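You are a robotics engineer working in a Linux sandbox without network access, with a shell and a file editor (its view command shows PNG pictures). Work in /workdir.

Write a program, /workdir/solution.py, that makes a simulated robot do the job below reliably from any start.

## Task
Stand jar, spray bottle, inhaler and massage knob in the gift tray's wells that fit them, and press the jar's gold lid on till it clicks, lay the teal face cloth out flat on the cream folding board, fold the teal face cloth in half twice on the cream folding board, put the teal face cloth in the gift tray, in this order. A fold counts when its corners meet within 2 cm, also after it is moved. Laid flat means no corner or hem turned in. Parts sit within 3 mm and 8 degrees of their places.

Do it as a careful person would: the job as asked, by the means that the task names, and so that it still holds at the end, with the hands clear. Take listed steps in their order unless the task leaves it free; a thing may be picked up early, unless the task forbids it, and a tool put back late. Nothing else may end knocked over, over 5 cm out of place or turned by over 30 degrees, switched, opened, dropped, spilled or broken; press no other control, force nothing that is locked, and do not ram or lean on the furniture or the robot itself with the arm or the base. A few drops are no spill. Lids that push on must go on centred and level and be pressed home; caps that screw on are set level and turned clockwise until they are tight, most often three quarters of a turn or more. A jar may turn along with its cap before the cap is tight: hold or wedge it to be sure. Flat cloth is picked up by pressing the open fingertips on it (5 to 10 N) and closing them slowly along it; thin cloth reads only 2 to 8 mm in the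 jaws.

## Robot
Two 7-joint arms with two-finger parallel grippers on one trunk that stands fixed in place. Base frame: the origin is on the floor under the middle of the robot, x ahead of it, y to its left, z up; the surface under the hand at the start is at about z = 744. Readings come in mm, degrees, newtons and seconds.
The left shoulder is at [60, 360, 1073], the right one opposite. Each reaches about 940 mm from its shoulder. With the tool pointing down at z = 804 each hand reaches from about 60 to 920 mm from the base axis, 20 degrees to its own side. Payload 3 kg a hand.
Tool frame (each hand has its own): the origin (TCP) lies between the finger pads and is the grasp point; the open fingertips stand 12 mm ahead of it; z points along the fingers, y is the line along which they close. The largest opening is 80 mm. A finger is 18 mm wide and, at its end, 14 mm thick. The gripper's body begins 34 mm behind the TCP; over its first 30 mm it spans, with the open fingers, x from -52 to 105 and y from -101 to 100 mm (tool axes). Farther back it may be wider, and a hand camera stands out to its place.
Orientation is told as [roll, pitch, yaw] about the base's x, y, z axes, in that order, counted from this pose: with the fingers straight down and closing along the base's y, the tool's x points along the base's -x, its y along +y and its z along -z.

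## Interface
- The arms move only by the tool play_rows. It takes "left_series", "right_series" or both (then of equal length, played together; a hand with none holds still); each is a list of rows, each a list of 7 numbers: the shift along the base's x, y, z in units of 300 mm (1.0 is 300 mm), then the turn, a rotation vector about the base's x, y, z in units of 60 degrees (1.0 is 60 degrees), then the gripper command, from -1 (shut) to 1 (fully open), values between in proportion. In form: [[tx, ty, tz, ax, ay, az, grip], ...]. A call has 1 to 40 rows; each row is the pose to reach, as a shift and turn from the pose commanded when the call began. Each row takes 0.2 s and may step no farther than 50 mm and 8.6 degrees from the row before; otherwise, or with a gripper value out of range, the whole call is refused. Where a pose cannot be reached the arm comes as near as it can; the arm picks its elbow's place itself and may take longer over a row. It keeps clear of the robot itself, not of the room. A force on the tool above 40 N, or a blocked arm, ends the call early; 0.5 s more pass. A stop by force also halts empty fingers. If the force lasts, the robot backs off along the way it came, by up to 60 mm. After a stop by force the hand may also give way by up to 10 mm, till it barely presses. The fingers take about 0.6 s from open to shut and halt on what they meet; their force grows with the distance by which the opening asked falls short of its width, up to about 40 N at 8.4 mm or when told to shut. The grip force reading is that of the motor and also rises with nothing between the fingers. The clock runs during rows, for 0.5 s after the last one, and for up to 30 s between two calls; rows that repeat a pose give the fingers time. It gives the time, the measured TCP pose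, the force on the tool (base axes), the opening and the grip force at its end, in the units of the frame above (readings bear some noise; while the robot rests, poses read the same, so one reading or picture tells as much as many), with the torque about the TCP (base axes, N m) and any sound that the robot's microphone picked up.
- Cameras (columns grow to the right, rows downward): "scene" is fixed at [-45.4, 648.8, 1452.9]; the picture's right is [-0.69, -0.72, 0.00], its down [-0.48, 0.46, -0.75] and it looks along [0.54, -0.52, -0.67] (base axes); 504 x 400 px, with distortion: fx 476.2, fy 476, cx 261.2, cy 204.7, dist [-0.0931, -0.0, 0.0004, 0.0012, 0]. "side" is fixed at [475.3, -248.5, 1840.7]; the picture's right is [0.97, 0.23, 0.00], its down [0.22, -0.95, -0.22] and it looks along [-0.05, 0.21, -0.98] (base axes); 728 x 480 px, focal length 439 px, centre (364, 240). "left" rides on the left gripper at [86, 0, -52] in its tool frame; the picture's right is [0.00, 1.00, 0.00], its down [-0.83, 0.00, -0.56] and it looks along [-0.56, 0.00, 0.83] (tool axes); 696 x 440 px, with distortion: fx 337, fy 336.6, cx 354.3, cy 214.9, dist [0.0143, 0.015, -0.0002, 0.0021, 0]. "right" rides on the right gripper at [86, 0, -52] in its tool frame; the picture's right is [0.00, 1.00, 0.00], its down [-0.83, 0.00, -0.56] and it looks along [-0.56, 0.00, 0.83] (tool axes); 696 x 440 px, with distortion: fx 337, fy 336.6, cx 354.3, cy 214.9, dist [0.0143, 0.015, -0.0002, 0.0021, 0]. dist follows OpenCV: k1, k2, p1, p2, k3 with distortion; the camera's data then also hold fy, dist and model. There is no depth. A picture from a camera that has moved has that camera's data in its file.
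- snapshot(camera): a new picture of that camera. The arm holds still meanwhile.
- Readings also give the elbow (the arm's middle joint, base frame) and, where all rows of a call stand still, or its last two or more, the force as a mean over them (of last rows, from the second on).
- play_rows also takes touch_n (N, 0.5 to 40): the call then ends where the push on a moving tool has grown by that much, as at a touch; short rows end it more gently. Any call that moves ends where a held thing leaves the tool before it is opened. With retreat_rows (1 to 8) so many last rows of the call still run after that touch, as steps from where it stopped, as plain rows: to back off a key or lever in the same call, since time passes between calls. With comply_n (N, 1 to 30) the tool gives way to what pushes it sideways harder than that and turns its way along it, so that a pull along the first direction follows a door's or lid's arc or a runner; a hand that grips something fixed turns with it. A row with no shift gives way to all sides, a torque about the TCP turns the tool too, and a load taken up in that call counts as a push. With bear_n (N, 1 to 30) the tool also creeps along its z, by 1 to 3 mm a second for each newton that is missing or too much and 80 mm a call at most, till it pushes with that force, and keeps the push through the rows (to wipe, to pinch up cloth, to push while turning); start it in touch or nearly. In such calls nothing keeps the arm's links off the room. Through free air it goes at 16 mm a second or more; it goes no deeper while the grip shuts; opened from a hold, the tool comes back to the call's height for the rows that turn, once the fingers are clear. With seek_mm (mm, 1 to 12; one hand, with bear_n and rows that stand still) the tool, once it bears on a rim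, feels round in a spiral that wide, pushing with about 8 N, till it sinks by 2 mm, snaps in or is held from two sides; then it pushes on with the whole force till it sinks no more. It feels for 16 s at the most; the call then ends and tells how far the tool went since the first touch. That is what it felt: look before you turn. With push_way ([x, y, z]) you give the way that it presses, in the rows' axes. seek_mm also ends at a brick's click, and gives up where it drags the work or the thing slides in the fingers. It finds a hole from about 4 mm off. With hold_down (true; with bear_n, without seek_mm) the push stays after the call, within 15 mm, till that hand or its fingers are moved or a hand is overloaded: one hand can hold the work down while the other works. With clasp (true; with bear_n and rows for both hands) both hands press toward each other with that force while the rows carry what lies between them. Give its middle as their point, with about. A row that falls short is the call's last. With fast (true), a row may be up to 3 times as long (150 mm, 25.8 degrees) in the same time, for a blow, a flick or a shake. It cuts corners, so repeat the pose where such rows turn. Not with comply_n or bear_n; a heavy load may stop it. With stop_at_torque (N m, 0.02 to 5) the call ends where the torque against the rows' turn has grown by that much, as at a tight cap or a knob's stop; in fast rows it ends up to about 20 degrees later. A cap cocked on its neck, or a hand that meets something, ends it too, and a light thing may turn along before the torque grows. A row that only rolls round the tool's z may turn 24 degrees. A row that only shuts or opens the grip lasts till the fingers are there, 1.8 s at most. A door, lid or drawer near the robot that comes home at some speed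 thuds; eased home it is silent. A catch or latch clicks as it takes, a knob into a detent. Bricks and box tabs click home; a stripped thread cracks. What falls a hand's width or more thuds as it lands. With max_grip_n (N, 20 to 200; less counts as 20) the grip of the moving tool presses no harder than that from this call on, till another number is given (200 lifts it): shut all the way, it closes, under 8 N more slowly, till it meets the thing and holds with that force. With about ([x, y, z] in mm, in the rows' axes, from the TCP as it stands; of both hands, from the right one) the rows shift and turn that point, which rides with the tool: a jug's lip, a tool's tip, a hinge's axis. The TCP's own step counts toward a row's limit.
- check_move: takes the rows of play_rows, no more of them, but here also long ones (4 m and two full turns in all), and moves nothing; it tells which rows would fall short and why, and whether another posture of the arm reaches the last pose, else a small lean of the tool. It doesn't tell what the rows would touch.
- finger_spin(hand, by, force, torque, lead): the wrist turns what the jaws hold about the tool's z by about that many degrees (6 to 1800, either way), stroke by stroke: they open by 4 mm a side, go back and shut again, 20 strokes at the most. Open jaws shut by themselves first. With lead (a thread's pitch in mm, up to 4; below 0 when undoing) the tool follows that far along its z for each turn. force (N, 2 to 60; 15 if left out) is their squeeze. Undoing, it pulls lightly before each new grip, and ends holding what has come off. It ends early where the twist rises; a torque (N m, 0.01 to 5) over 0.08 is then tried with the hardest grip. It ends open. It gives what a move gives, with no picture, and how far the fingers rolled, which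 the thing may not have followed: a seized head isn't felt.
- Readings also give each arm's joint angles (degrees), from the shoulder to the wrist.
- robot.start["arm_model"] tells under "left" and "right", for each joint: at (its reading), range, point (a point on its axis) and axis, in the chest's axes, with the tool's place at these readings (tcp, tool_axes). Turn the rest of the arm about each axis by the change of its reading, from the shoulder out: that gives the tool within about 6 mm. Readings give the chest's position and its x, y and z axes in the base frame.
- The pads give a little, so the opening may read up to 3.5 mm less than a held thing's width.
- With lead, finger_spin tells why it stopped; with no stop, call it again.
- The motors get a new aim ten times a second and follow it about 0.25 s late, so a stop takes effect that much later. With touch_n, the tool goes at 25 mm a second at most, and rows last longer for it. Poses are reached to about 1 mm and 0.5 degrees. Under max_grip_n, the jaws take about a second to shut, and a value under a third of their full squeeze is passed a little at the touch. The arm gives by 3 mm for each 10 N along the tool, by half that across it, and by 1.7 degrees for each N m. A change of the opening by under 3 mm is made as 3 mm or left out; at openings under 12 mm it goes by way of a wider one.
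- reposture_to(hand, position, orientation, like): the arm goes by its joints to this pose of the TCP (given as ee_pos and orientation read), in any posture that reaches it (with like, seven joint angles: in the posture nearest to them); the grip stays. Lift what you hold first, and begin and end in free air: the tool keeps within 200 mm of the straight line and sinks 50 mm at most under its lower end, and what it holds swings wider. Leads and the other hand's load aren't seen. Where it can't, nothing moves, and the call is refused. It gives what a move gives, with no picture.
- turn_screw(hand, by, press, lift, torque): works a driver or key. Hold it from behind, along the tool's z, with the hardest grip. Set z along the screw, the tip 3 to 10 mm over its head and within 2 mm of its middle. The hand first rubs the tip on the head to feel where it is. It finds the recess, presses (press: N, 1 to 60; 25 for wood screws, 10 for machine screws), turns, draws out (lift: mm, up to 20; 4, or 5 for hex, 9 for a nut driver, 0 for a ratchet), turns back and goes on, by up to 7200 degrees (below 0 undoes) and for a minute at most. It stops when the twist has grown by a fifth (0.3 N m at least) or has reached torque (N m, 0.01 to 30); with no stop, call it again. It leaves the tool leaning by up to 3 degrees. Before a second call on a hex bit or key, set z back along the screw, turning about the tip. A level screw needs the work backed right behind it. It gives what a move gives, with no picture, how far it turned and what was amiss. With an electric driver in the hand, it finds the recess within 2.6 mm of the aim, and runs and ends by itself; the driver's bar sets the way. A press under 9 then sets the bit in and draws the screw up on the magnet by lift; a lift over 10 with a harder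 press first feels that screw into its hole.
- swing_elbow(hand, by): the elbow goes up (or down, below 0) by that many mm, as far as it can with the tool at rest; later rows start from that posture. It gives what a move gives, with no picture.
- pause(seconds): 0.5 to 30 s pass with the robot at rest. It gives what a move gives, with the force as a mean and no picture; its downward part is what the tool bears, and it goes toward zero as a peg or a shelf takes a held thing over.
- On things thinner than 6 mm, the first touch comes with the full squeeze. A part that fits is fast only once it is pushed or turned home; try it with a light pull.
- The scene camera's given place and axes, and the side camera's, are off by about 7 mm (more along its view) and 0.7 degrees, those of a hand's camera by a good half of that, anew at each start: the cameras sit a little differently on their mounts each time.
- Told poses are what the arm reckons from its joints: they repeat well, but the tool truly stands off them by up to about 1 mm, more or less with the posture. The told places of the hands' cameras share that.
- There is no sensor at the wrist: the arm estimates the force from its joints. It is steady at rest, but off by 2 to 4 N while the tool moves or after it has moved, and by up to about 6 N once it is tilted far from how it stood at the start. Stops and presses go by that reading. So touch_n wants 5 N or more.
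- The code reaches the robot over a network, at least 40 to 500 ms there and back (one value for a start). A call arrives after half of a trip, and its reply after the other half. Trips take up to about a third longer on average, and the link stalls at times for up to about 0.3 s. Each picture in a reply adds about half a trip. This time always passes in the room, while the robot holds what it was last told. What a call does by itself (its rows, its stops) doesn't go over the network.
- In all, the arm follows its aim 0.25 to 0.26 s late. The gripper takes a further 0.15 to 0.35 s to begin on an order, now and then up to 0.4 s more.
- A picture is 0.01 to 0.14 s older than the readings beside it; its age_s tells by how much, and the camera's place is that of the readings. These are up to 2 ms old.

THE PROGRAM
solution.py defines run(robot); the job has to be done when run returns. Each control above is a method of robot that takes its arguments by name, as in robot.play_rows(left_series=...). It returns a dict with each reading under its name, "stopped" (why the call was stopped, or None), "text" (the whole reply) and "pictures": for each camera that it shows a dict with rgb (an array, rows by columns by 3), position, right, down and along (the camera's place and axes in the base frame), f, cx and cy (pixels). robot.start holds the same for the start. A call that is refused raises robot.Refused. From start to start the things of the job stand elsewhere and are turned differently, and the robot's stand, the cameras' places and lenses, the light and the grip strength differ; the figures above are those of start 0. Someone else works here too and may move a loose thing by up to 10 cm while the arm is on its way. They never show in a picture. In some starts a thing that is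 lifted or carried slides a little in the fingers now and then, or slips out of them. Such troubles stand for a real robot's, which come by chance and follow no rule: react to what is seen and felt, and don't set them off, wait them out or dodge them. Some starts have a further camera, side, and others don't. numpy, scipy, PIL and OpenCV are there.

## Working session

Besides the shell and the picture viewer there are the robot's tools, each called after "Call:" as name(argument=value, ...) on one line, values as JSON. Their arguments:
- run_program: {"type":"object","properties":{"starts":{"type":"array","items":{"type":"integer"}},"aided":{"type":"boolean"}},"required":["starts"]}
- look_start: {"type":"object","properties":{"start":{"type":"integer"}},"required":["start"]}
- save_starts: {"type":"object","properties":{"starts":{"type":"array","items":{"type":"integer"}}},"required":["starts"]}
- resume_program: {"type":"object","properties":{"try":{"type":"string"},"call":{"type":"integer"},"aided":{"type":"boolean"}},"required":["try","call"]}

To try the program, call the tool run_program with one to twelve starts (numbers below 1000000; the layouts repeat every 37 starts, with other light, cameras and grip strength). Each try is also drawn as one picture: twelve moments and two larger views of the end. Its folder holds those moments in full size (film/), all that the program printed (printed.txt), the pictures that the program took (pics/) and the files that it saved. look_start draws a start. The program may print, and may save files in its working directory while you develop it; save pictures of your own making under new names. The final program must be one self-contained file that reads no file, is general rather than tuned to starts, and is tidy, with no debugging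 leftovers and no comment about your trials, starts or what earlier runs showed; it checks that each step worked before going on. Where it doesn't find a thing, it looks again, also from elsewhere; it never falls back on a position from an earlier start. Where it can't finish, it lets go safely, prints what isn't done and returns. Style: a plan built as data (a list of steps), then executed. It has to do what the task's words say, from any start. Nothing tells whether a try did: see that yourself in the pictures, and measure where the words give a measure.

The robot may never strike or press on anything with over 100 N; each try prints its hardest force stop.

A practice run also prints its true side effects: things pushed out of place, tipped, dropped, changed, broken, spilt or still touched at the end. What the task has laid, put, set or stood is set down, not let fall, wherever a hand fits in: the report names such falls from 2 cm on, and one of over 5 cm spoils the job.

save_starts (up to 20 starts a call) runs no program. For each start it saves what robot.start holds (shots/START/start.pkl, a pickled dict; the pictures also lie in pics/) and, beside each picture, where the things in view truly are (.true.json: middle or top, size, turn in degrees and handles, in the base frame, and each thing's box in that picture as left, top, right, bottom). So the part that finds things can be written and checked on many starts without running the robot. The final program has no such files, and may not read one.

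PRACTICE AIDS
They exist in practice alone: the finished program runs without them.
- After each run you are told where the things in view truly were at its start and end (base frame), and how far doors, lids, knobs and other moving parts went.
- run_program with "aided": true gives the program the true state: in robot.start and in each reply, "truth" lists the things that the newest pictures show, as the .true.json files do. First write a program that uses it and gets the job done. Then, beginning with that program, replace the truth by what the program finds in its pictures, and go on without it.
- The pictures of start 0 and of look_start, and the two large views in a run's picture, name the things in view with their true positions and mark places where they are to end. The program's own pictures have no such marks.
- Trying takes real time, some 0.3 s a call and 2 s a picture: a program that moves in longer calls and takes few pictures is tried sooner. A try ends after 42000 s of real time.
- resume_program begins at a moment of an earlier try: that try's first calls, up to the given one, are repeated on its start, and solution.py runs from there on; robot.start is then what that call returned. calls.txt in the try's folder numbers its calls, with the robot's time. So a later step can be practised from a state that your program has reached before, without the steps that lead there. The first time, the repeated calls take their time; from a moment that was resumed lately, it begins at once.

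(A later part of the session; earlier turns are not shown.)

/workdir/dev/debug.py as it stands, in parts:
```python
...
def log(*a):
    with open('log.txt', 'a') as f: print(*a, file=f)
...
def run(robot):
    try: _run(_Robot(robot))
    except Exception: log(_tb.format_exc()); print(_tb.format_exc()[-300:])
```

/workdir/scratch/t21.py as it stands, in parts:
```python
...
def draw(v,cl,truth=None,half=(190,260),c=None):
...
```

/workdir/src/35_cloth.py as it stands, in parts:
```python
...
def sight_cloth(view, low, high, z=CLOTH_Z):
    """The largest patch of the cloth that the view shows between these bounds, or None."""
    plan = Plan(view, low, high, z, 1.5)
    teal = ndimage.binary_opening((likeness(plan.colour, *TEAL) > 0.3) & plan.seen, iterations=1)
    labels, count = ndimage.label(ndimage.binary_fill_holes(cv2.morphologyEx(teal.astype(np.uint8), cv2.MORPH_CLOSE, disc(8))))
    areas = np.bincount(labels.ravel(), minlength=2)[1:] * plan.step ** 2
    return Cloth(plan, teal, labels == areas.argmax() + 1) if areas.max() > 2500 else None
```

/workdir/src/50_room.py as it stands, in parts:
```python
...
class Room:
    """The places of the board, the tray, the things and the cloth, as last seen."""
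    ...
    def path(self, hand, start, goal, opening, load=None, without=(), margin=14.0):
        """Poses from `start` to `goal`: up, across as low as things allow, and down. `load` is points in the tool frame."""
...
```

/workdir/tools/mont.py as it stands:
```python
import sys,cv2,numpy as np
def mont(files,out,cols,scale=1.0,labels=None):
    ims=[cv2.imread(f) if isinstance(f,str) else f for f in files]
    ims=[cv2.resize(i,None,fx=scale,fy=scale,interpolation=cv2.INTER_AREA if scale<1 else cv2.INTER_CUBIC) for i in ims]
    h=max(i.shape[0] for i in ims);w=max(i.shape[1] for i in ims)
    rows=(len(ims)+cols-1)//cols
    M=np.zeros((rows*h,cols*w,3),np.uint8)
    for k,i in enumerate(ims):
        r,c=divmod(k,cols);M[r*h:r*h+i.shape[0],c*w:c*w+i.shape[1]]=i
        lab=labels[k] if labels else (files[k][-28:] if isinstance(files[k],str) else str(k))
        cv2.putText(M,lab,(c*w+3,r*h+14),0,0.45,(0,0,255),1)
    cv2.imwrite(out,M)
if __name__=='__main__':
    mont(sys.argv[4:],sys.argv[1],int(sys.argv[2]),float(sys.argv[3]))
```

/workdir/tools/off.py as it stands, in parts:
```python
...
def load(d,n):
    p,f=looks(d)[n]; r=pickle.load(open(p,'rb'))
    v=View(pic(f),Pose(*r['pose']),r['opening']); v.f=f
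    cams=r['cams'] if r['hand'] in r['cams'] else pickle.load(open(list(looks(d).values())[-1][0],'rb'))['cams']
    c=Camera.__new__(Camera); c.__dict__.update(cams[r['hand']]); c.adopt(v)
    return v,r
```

Call:
run_program(starts=[0,1,8,17,28,34], aided=true)

```text
start 0: the program ran to its end; ended at 437 s after 218 calls; force stops 0; side effects: none; picture: runs/013_start0/film.png
truly, at the start (base frame, mm): brown gift tray middle [522.0, -301.0, 755.0], turned 99.0 degrees; green balm jar middle [542.0, 438.0, 759.0], turned -14.0 degrees; sealed spray bottle middle [637.0, 462.0, 779.0], turned -94.0 degrees; white inhaler stick middle [687.0, 348.0, 773.0], turned -50.0 degrees; wooden massage knob middle [452.0, 235.0, 769.0], turned -108.0 degrees; gold lid middle [593.0, 276.0, 748.0], turned -10.0 degrees; teal face cloth middle [394.0, 374.0, 762.0], its own corners [[477.0, 422.0, 753.0], [417.0, 305.0, 743.0], [395.0, 250.0, 743.0], [434.0, 507.0, 743.0]], 28% lying open; cream folding board top [522.0, 25.0, 744.0], turned -90.0 degrees; gift tray top [554.0, -296.0, 744.0], turned 99.0 degrees; open bottle of rub middle [235.0, 636.0, 771.0], turned 51.0 degrees
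truly, at the end (base frame, mm): brown gift tray middle [523.0, -302.0, 755.0], turned 99.0 degrees; green balm jar middle [438.0, -387.0, 763.0], turned -134.0 degrees; sealed spray bottle middle [411.0, -339.0, 777.0], turned 92.0 degrees; white inhaler stick middle [422.0, -290.0, 777.0], turned -110.0 degrees; wooden massage knob middle [415.0, -247.0, 773.0], turned -168.0 degrees; gold lid middle [438.0, -387.0, 782.0], turned -61.0 degrees; teal face cloth middle [511.0, 54.0, 747.0], its own corners [[383.0, 217.0, 747.0], [350.0, -80.0, 747.0], [643.0, -105.0, 747.0], [673.0, 185.0, 750.0]], 99% lying open; cream folding board top [522.0, 25.0, 744.0], turned -90.0 degrees; gift tray top [555.0, -297.0, 744.0], turned 99.0 degrees; blue spray box middle [375.0, -535.0, 781.0], turned 0.0 degrees; purple roll-on box middle [379.0, -603.0, 781.0], turned 0.0 degrees; open bottle of rub middle [235.0, 636.0, 771.0], turned 51.0 degrees; yellow balm box middle [375.0, -671.0, 781.0], turned 0.0 degrees; open bottle of rub middle [175.0, 636.0, 771.0], turned 4.0 degrees; small blue tray middle [175.0, 665.0, 747.0], turned -90.0 degrees; open bottle of rub middle [115.0, 636.0, 771.0], turned -43.0 degrees
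Stopped: the face cloth did not come to lie flat. Not done: lay the face cloth out flat on the board; fold the face cloth in half; fold it in half again; put it in the gift tray

start 1: the program ran to its end; ended at 578 s after 290 calls; force stops 0; side effects: none; picture: runs/013_start1/film.png
truly, at the start (base frame, mm): brown gift tray middle [689.0, -291.0, 755.0], turned -91.0 degrees; green balm jar middle [891.0, 276.0, 759.0], turned -138.0 degrees; sealed spray bottle middle [798.0, 361.0, 779.0], turned -75.0 degrees; white inhaler stick middle [810.0, 260.0, 773.0], turned 42.0 degrees; wooden massage knob middle [923.0, 364.0, 769.0], turned 65.0 degrees; gold lid middle [752.0, 249.0, 748.0], turned -129.0 degrees; teal face cloth middle [579.0, 387.0, 765.0], its own corners [[666.0, 423.0, 743.0], [584.0, 329.0, 743.0], [652.0, 299.0, 743.0], [577.0, 499.0, 746.0]], 25% lying open; cream folding board top [722.0, 25.0, 744.0], turned -90.0 degrees; gift tray top [656.0, -290.0, 744.0], turned -91.0 degrees; open bottle of rub middle [435.0, 636.0, 771.0], turned 51.0 degrees
truly, at the end (base frame, mm): brown gift tray middle [691.0, -289.0, 755.0], turned -91.0 degrees; green balm jar middle [790.0, -221.0, 763.0], turned -178.0 degrees; sealed spray bottle middle [808.0, -276.0, 777.0], turned -106.0 degrees; white inhaler stick middle [788.0, -320.0, 777.0], turned 42.0 degrees; wooden massage knob middle [786.0, -363.0, 773.0], turned -16.0 degrees; gold lid middle [790.0, -221.0, 782.0], turned -79.0 degrees; teal face cloth middle [686.0, 157.0, 750.0], its own corners [[741.0, 169.0, 747.0], [576.0, -20.0, 757.0], [693.0, 169.0, 747.0], [786.0, 337.0, 743.0]], 74% lying open; cream folding board top [722.0, 25.0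, 744.0], turned -90.0 degrees; gift tray top [658.0, -289.0, 744.0], turned -91.0 degrees; open bottle of rub middle [315.0, 636.0, 771.0], turned -43.0 degrees; open bottle of rub middle [375.0, 636.0, 771.0], turned 4.0 degrees; open bottle of rub middle [435.0, 636.0, 771.0], turned 51.0 degrees; open bottle of rub middle [315.0, 694.0, 771.0], turned 98.0 degrees; open bottle of rub middle [375.0, 694.0, 771.0], turned 145.0 degrees; small blue tray middle [375.0, 665.0, 747.0], turned -90.0 degrees; open bottle of rub middle [435.0, 694.0, 771.0], turned -168.0 degrees
Stopped: the face cloth did not come to lie flat. Not done: lay the face cloth out flat on the board; fold the face cloth in half; fold it in half again; put it in the gift tray

start 8: the program ran to its end; ended at 524 s after 270 calls; force stops 0; side effects: none; picture: runs/013_start8/film.png
truly, at the start (base frame, mm): brown gift tray middle [593.0, -208.0, 755.0], turned -99.0 degrees; green balm jar middle [760.0, 520.0, 759.0], turned -20.0 degrees; sealed spray bottle middle [829.0, 387.0, 779.0], turned -159.0 degrees; white inhaler stick middle [730.0, 321.0, 773.0], turned 126.0 degrees; wooden massage knob middle [726.0, 426.0, 769.0], turned -38.0 degrees; gold lid middle [642.0, 457.0, 748.0], turned 147.0 degrees; teal face cloth middle [491.0, 446.0, 761.0], its own corners [[574.0, 502.0, 743.0], [508.0, 376.0, 743.0], [538.0, 322.0, 743.0], [516.0, 551.0, 743.0]], 27% lying open; cream folding board top [622.0, 125.0, 744.0], turned -90.0 degrees; gift tray top [561.0, -203.0, 744.0], turned -99.0 degrees; open bottle of rub middle [335.0, 736.0, 771.0], turned 51.0 degrees
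truly, at the end (base frame, mm): brown gift tray middle [594.0, -208.0, 755.0], turned -99.0 degrees; green balm jar middle [702.0, -153.0, 763.0], turned -50.0 degrees; sealed spray bottle middle [693.0, -207.0, 783.0], turned -149.0 degrees; white inhaler stick middle [687.0, -251.0, 777.0], turned 95.0 degrees; wooden massage knob middle [680.0, -293.0, 773.0], turned -168.0 degrees; gold lid middle [702.0, -153.0, 782.0], turned -133.0 degrees; teal face cloth middle [598.0, 129.0, 747.0], its own corners [[747.0, 272.0, 757.0], [455.0, 277.0, 747.0], [451.0, -21.0, 747.0], [746.0, -17.0, 749.0]], 100% lying open; cream folding board top [622.0, 125.0, 744.0], turned -90.0 degrees; gift tray top [562.0, -203.0, 744.0], turned -99.0 degrees; purple roll-on box middle [479.0, -503.0, 781.0], turned 0.0 degrees; blue spray box middle [475.0, -435.0, 781.0], turned 0.0 degrees; yellow balm box middle [475.0, -571.0, 781.0], turned 0.0 degrees; open bottle of rub middle [335.0, 736.0, 771.0], turned 51.0 degrees; red inhaler box middle [479.0, -639.0, 781.0], turned 0.0 degrees; small blue tray middle [275.0, 765.0, 747.0], turned -90.0 degrees
Stopped: the face cloth did not come to lie flat. Not done: lay the face cloth out flat on the board; fold the face cloth in half; fold it in half again; put it in the gift tray

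start 17: the program ran to its end; ended at 699 s after 407 calls; force stops 0; side effects: none; picture: runs/013_start17/film.png
truly, at the start (base frame, mm): brown gift tray middle [669.0, -57.0, 755.0], turned -98.0 degrees; green balm jar middle [698.0, 664.0, 759.0], turned -86.0 degrees; sealed spray bottle middle [470.0, 490.0, 779.0], turned -151.0 degrees; white inhaler stick middle [749.0, 617.0, 773.0], turned 67.0 degrees; wooden massage knob middle [717.0, 734.0, 769.0], turned -78.0 degrees; gold lid middle [802.0, 700.0, 748.0], turned -11.0 degrees; teal face cloth middle [519.0, 653.0, 762.0], its own corners [[615.0, 704.0, 743.0], [548.0, 578.0, 743.0], [503.0, 628.0, 796.0], [538.0, 750.0, 751.0]], 24% lying open; cream folding board top [622.0, 275.0, 744.0], turned -90.0 degrees; gift tray top [636.0, -52.0, 744.0], turned -98.0 degrees; blue spray box middle [475.0, -285.0, 781.0], turned 0.0 degrees
truly, at the end (base frame, mm): brown gift tray middle [554.0, -14.0, 755.0], turned -90.0 degrees; green balm jar middle [571.0, 45.0, 766.0], turned 71.0 degrees; sealed spray bottle middle [651.0, 3.0, 783.0], turned 173.0 degrees; white inhaler stick middle [651.0, -42.0, 777.0], turned 20.0 degrees; wooden massage knob middle [651.0, -86.0, 773.0], turned -170.0 degrees; gold lid middle [489.0, 149.0, 752.0], turned -51.0 degrees; teal face cloth middle [580.0, 417.0, 753.0], its own corners [[705.0, 567.0, 743.0], [612.0, 445.0, 747.0], [434.0, 262.0, 751.0], [647.0, 399.0, 749.0]], 52% lying open; cream folding board top [622.0, 275.0, 744.0], turned -90.0 degrees; gift tray top [521.0, -14.0, 744.0], turned -90.0 degrees; red inhaler box middle [479.0, -489.0, 781.0], turned 0.0 degrees; yellow balm box middle [475.0, -421.0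, 781.0], turned 0.0 degrees; purple roll-on box middle [479.0, -353.0, 781.0], turned 0.0 degrees; small brown order carton left bottom flap middle [423.0, -640.0, 748.0], turned to 0.0 degrees (shut 90.0, open 0.0); blue spray box middle [475.0, -285.0, 781.0], turned 0.0 degrees; small brown order carton front bottom flap middle [419.0, -665.0, 742.0], turned to 0.0 degrees (shut 90.0, open 0.0); small brown order carton left wall middle [510.0, -640.0, 748.0], turned to 2.0 degrees (shut 90.0, open 0.0)
truly, parts that move: small brown order carton left bottom flap turns from 90 (shut) to 0 (open) degrees: 0 at the start, 0 to 0 on the way, 0 at the end; small brown order carton left wall turns from 90 (shut) to 0 (open) degrees: 2 at the start, 2 to 2 on the way, 2 at the end; small brown order carton front bottom flap turns from 90 (shut) to 0 (open) degrees: 0 at the start, 0 to 0 on the way, 0 at the end
TROUBLE the gold lid did not get to its place
Stopped: the face cloth did not come to lie flat. Not done: lay the face cloth out flat on the board; fold the face cloth in half; fold it in half again; put it in the gift tray

start 28: the program ran to its end; ended at 457 s after 323 calls; force stops 0; side effects: none; picture: runs/013_start28/film.png
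truly, at the start (base frame, mm): brown gift tray middle [589.0, -294.0, 755.0], turned -85.0 degrees; green balm jar middle [757.0, 291.0, 759.0], turned -122.0 degrees; sealed spray bottle middle [829.0, 210.0, 779.0], turned 165.0 degrees; white inhaler stick middle [824.0, 282.0, 773.0], turned 121.0 degrees; wooden massage knob middle [603.0, 308.0, 769.0], turned -111.0 degrees; gold lid middle [680.0, 294.0, 748.0], turned -100.0 degrees; teal face cloth middle [460.0, 391.0, 758.0], its own corners [[562.0, 432.0, 743.0], [500.0, 326.0, 743.0], [450.0, 259.0, 745.0], [444.0, 460.0, 773.0]], 34% lying open; cream folding board top [622.0, 25.0, 744.0], turned -90.0 degrees; gift tray top [557.0, -297.0, 744.0], turned -85.0 degrees
truly, at the end (base frame, mm): brown gift tray middle [592.0, -291.0, 755.0], turned -85.0 degrees; green balm jar middle [688.0, -215.0, 770.0], turned -170.0 degrees; sealed spray bottle middle [689.0, -265.0, 783.0], turned -146.0 degrees; white inhaler stick middle [693.0, -310.0, 777.0], turned 32.0 degrees; wooden massage knob middle [603.0, 308.0, 769.0], turned -111.0 degrees; gold lid middle [680.0, 294.0, 748.0], turned -100.0 degrees; teal face cloth middle [460.0, 391.0, 758.0], its own corners [[562.0, 432.0, 743.0], [500.0, 326.0, 743.0], [450.0, 259.0, 745.0], [444.0, 460.0, 773.0]], 34% lying open; cream folding board top [622.0, 25.0, 744.0], turned -90.0 degrees; gift tray top [560.0, -294.0, 744.0], turned -85.0 degrees; blue spray box middle [475.0, -535.0, 781.0], turned 0.0 degrees; purple roll-on box middle [479.0, -603.0, 781.0], turned 0.0 degrees; yellow balm box middle [475.0, -671.0, 781.0], turned 0.0 degrees; red inhaler box middle [479.0, -739.0, 781.0], turned 0.0 degrees
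TROUBLE the jar did not get to its place
TROUBLE the massage knob did not get to its place
TROUBLE the gold lid did not get to its place
Stopped: the face cloth was not found. Not done: lay the face cloth out flat on the board; fold the face cloth in half; fold it in half again; put it in the gift tray

start 34: the program ran to its end; ended at 653 s after 295 calls; force stops 0; side effects: none; picture: runs/013_start34/film.png
truly, at the start (base frame, mm): brown gift tray middle [679.0, -288.0, 755.0], turned -80.0 degrees; green balm jar middle [798.0, 273.0, 759.0], turned 66.0 degrees; sealed spray bottle middle [508.0, 244.0, 779.0], turned -80.0 degrees; white inhaler stick middle [648.0, 383.0, 773.0], turned -24.0 degrees; wooden massage knob middle [683.0, 264.0, 769.0], turned -69.0 degrees; gold lid middle [795.0, 462.0, 748.0], turned -80.0 degrees; teal face cloth middle [527.0, 419.0, 764.0], its own corners [[619.0, 439.0, 743.0], [530.0, 325.0, 743.0], [540.0, 290.0, 743.0], [565.0, 516.0, 743.0]], 27% lying open; cream folding board top [622.0, 25.0, 744.0], turned -90.0 degrees; gift tray top [647.0, -293.0, 744.0], turned -80.0 degrees; open bottle of rub middle [335.0, 636.0, 771.0], turned 51.0 degrees
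truly, at the end (base frame, mm): brown gift tray middle [680.0, -287.0, 755.0], turned -80.0 degrees; green balm jar middle [765.0, -201.0, 763.0], turned -8.0 degrees; sealed spray bottle middle [774.0, -253.0, 783.0], turned -160.0 degrees; white inhaler stick middle [780.0, -297.0, 777.0], turned -134.0 degrees; wooden massage knob middle [787.0, -341.0, 773.0], turned -151.0 degrees; gold lid middle [765.0, -201.0, 783.0], turned -179.0 degrees; teal face cloth middle [608.0, 48.0, 747.0], its own corners [[450.0, -93.0, 747.0], [476.0, 205.0, 756.0], [765.0, 187.0, 747.0], [743.0, -104.0, 756.0]], 99% lying open; cream folding board top [622.0, 25.0, 744.0], turned -90.0 degrees; gift tray top [648.0, -292.0, 744.0], turned -80.0 degrees; open bottle of rub middle [335.0, 636.0, 771.0], turned 51.0 degrees; open bottle of rub middle [275.0, 636.0, 771.0], turned 4.0 degrees; blue spray box middle [475.0, -535.0, 781.0], turned 0.0 degrees; open bottle of rub middle [335.0, 694.0, 771.0], turned -168.0 degrees; open bottle of rub middle [215.0, 636.0, 771.0], turned -43.0 degrees; open bottle of rub middle [275.0, 694.0, 771.0], turned 145.0 degrees; purple roll-on box middle [479.0, -603.0, 781.0], turned 0.0 degrees
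Stopped: the face cloth did not come to lie flat. Not done: lay the face cloth out flat on the board; fold the face cloth in half; fold it in half again; put it in the gift tray
```

```bash
cd /workdir; cat > tools/cl.py <<'E'
"""cl.py run... : montage of the views from above that see_cloth took"""
import sys; sys.path.insert(0,'/workdir/tools'); sys.path.insert(0,'/workdir/scratch')
from off import *
from t21 import draw
def see_calls(d):
    out=[]; last=None
    for l in open(d+'/log.txt'):
        m=re.match(r'#(\d+) look (left|right)',l)
        if m: last=int(m.group(1))
        if l.startswith('< see_cloth'): out.append(last)
    return out
if __name__=='__main__':
    ims=[];labs=[]; cols=int(sys.argv[1]); sc=float(sys.argv[2])
    for d in sys.argv[3:]:
        sel=None
        if ':' in d: d,sel=d.split(':'); sel=[int(k) for k in sel.split(',')]
        d='/workdir/runs/'+d; ns=see_calls(d)
        if sel: ns=[ns[k] for k in sel]
        for n in ns:
            v,r=load(d,n); room=Room(r['board']); cl=sight_cloth(v,room.low-90,room.high+30)
            T=[t for t in r['truth'] or [] if t['name']=='teal face cloth']
            ims.append(draw(v,cl,T[0]['own_corners'] if T else None,(200,230))); labs.append(f"{d.split('start')[1]} #{n}")
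    mont(ims,'/workdir/scratch/m.png',cols,sc,labs)
E
python3 tools/cl.py 7 0.48 013_start0 013_start8 013_start34 013_start1 013_start17; awk '/> lay_flat/{f=1} f' runs/013_start8/log.txt | grep -v '^#.*look' | cut -c1-230 | head -64
```

```text
> lay_flat
> see_cloth None
#134 [212.5 +3s] 1  R [700.2, -153.6, 852.8] [-0.1, -0.1, 40.0] w0.0 g30.0 F[-0.3, 1.3, -1.2] 
#135 [216.9 +10s] 15  R [331.1, -481.0, 1100.1] [0.0, -0.1, -0.2] w79.4 g0.0 F[0.2, 2.0, 0.9] 
#136 [219.3 +6s] 9  L [554.1, 440.4, 1063.8] [-0.2, 21.9, 0.1] w80.0 g0.0 F[-1.1, 0.7, 0.3] 
< see_cloth Cloth(area 0.31 whole True [542.6 322.9]172/82 [577.3 496.9]135/-135)
> handle H(89,l[571.6 496.8]-180 n8) 3
> pinch H(89,l[571.6 496.8]-180 n8)
#138 [225.9 +11s] 17  L [554.9, 496.7, 845.8] [-3.8, 0.2, -89.7] w40.0 g0.1 F[-0.4, 0.0, 1.0] 
pinch error [-1.4  0.5]
#140 [227.2 +5s] 3  L [554.6, 496.7, 778.4] [-4.0, 0.0, -89.6] w40.0 g0.1 F[0.0, 2.4, -0.1] 
#141 [229.0 +22s] 2 {'touch_n': 5} L [554.9, 496.8, 758.5] [-4.1, 0.1, -89.6] w40.0 g0.0 F[1.0, 1.4, 2.8] stopped in row 2 (left hand): the force on the tool changed by as much as was asked; the commanded pose now lies on the row'
#142 [236.6 +94s] 6 {'bear_n': 6} L [554.7, 496.5, 757.7] [-3.9, 0.0, -89.6] w5.8 g4.3 F[-0.7, 1.4, 5.9] 
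< pinch True
#143 [242.7 +58s] 27  L [456.2, -0.2, 1171.9] [0.0, -0.4, -28.0] w2.6 g40.2 F[-0.6, 2.8, -0.1] 
#144 [244.3 +12s] 5  L [458.6, -0.4, 1173.7] [0.1, 0.3, -27.9] w2.6 g40.1 F[-1.3, 1.8, -0.3] 
#145 [249.3 +41s] 22  L [672.7, 405.5, 777.7] [-0.2, 0.0, -28.1] w2.6 g40.0 F[-1.0, 1.2, 0.1] 
> release {'left': [Pose(p=array([555.6, 496.7, 756. ]), R=array([[-0. ,  1. , -0.1],
       [ 1. ,  0. , -0. ],
       [-0. , -0.1, -1. ]])), Pose(p=array([551.6, 496.7, 40.00
#147 [250.7 +11s] 1  L [672.6, 405.5, 777.9] [-0.2, 0.0, -28.1] w39.6 g0.0 F[-0.9, 1.4, 0.1] 
#148 [252.3 +3s] 5  L [672.6, 405.8, 867.5] [-0.2, 0.0, -28.0] w39.6 g0.0 F[-0.4, 0.7, -0.9] 
< release None
< handle True
> see_cloth [572.4 214.6]
#149 [253.5 +2s] 3  L [672.4, 405.7, 920.4] [-0.2, 0.0, -28.0] w39.6 g0.1 F[0.5, 1.9, 0.0] 
#150 [255.7 +4s] 8  L [633.3, 214.6, 1063.4] [-0.1, 22.0, -0.4] w79.6 g0.1 F[-0.7, 1.0, 0.5] 
< see_cloth Cloth(area 0.56 whole True [605.1 408.8]3/-87 [470.1  83.3]-12/78 [678.5 425.1]-167/-77)
> handle H(296,l[675.3 422.7]-125 r[492.1 176.1]-20 n7) 3
> pinch H(296,l[675.3 422.7]-125 r[492.1 176.1]-20 n7)
#152 [263.0 +14s] 9  L [666.3, 409.8, 845.8] [-4.0, -0.1, -34.5] w39.6 g0.0 F[0.8, 0.8, 0.2] 
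pinch error [1.4 0.4]
#154 [267.9 +8s] 20  R [506.8, 170.6, 850.1] [-3.8, 0.0, 69.9] w40.4 g0.1 F[-1.8, -0.4, 2.5] 
pinch error [-0.7  0.5]
#156 [269.9 +11s] 3  L [667.0, 410.4, 778.2] [-4.1, 0.1, -35.4] w39.6 g0.1 F[0.2, 0.6, 0.5] R [506.6, 171.2, 781.6] [-4.2, -0.2, 70.4] w40.4 g0.1 F[-2.1, 1.6, 1.8] 
#157 [271.9 +12s] 2 {'touch_n': 5} L [666.9, 410.6, 755.2] [-3.8, -0.3, -34.9] w39.6 g0.0 F[0.4, 0.7, -1.1] stopped in row 2 (left hand): the force on the tool changed by as much as was asked; the commanded pose now lies on the ro
#158 [273.7 +14s] 2 {'touch_n': 5} R [506.3, 171.2, 762.2] [-4.4, -0.2, 70.1] w40.4 g0.0 F[-1.9, 0.5, 3.9] stopped in row 2 (right hand): the force on the tool changed by as much as was asked; the commanded pose now lies on the ro
#159 [277.1 +41s] 6 {'bear_n': 6} L [667.9, 409.2, 754.8] [-3.9, -0.3, -35.0] w3.7 g39.4 F[-1.2, -0.8, 7.0] R [506.6, 171.0, 759.1] [-4.2, -0.2, 70.1] w4.1 g39.7 F[-1.6, 0.3, 5.7] 
< pinch True
#160 [281.0 +75s] 16  L [391.3, 328.2, 1010.0] [0.3, 0.2, 1.7] w3.4 g39.8 F[0.3, 0.6, -0.6] R [392.8, 44.0, 1012.3] [0.3, 0.2, 106.6] w3.8 g40.5 F[-1.0, 0.1, 0.0] 
#161 [282.6 +17s] 5  L [392.5, 326.8, 1015.3] [-0.2, -0.3, 1.5] w3.4 g40.4 F[-0.3, 1.3, -0.8] R [391.6, 45.3, 1013.8] [0.2, 0.2, 106.6] w3.8 g40.0 F[-1.1, 0.7, 0.4] 
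#162 [286.0 +51s] 14  L [682.2, 326.2, 769.3] [0.0, 0.0, 1.8] w3.4 g39.7 F[-0.6, 1.0, 1.7] R [682.1, 44.1, 770.3] [-0.4, -0.3, 106.5] w3.8 g39.6 F[-1.0, 1.0, 1.4] 
> release {'left': [Pose(p=array([666.2, 409.6, 756. ]), R=array([[-0.8,  0.6, -0. ],
       [ 0.6,  0.8, -0.1],
       [ 0. , -0.1, -1. ]])), Pose(p=array([666.7, 410.4, 40.00
#165 [291.9 +76s] 1  L [682.1, 326.8, 769.1] [-0.1, 0.0, 1.9] w40.4 g0.0 F[-0.2, 1.2, 1.4] R [682.0, 44.0, 769.8] [-0.3, -0.2, 106.5] w39.8 g0.0 F[-1.0, 0.6, 1.1] 
#166 [293.5 +20s] 5  L [681.9, 327.6, 859.3] [-0.1, 0.0, 1.9] w40.4 g0.1 F[-1.2, 0.3, -0.8] R [682.8, 44.6, 860.1] [-0.4, -0.2, 106.5] w39.8 g0.1 F[0.3, 0.3, 0.4] 
< release None
< handle True
> see_cloth [562.4 154.6]
#167 [294.3 +5s] 1  R [682.7, 44.1, 870.3] [-0.3, -0.2, 106.5] w39.8 g0.0 F[-2.5, 1.2, -0.6] 
#168 [298.6 +12s] 18  R [329.6, -479.8, 1100.2] [-0.1, 0.0, 0.2] w79.9 g0.1 F[-1.6, 2.8, 1.1] 
#169 [299.8 +3s] 3  L [681.8, 326.9, 932.2] [-0.1, 0.0, 1.9] w40.4 g0.0 F[-0.2, 2.2, -0.6] 
#170 [301.8 +5s] 7  L [622.6, 154.6, 1063.0] [-0.1, 22.0, -0.2] w80.0 g0.0 F[0.5, 1.1, -1.0] 
< see_cloth Cloth(area 0.59 whole True [501.6 141.9]50/-40 [648.7 -45.6]130/40)
> handle H(312,l[687.4 366.3]-100 r[589.4  29.1]35 n7) 3
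> pinch H(312,l[687.4 366.3]-100 r[589.4  29.1]35 n7)
#172 [308.9 +14s] 9  L [685.5, 351.3, 845.9] [-4.1, -0.1, -10.0] w40.0 g0.0 F[-1.1, 1.6, 0.8] 
pinch error [ 0.5 -3.1]
#174 [313.3 +11s] 18  R [602.4, 38.6, 850.3] [4.1, 0.1, -55.1] w39.8 g0.1 F[-2.1, 0.4, 2.7] 
pinch error [ 0. -1.]
#176 [314.6 +3s] 3  L [683.7, 347.0, 778.4] [-4.0, -0.1, -10.0] w40.0 g0.0 F[0.0, 0.3, 0.9] R [602.0, 37.8, 782.4] [4.2, 0.1, -55.1] w39.8 g0.0 F[-2.7, 0.3, 0.9] 
#177 [316.5 +17s] 2 {'touch_n': 5} L [685.0, 347.8, 758.9] [-4.3, 0.3, -10.0] w39.8 g0.0 F[1.2, 1.4, 1.8] stopped in row 2 (left hand): the force on the tool changed by as much as was asked; the commanded pose now lies on the row'
#178 [318.3 +20s] 2 {'touch_n': 5} R [602.5, 37.8, 761.9] [4.3, 0.1, -55.1] w39.8 g0.1 F[-1.2, -0.1, 4.2] stopped in row 2 (right hand): the force on the tool changed by as much as was asked; the commanded pose now lies on the row
```

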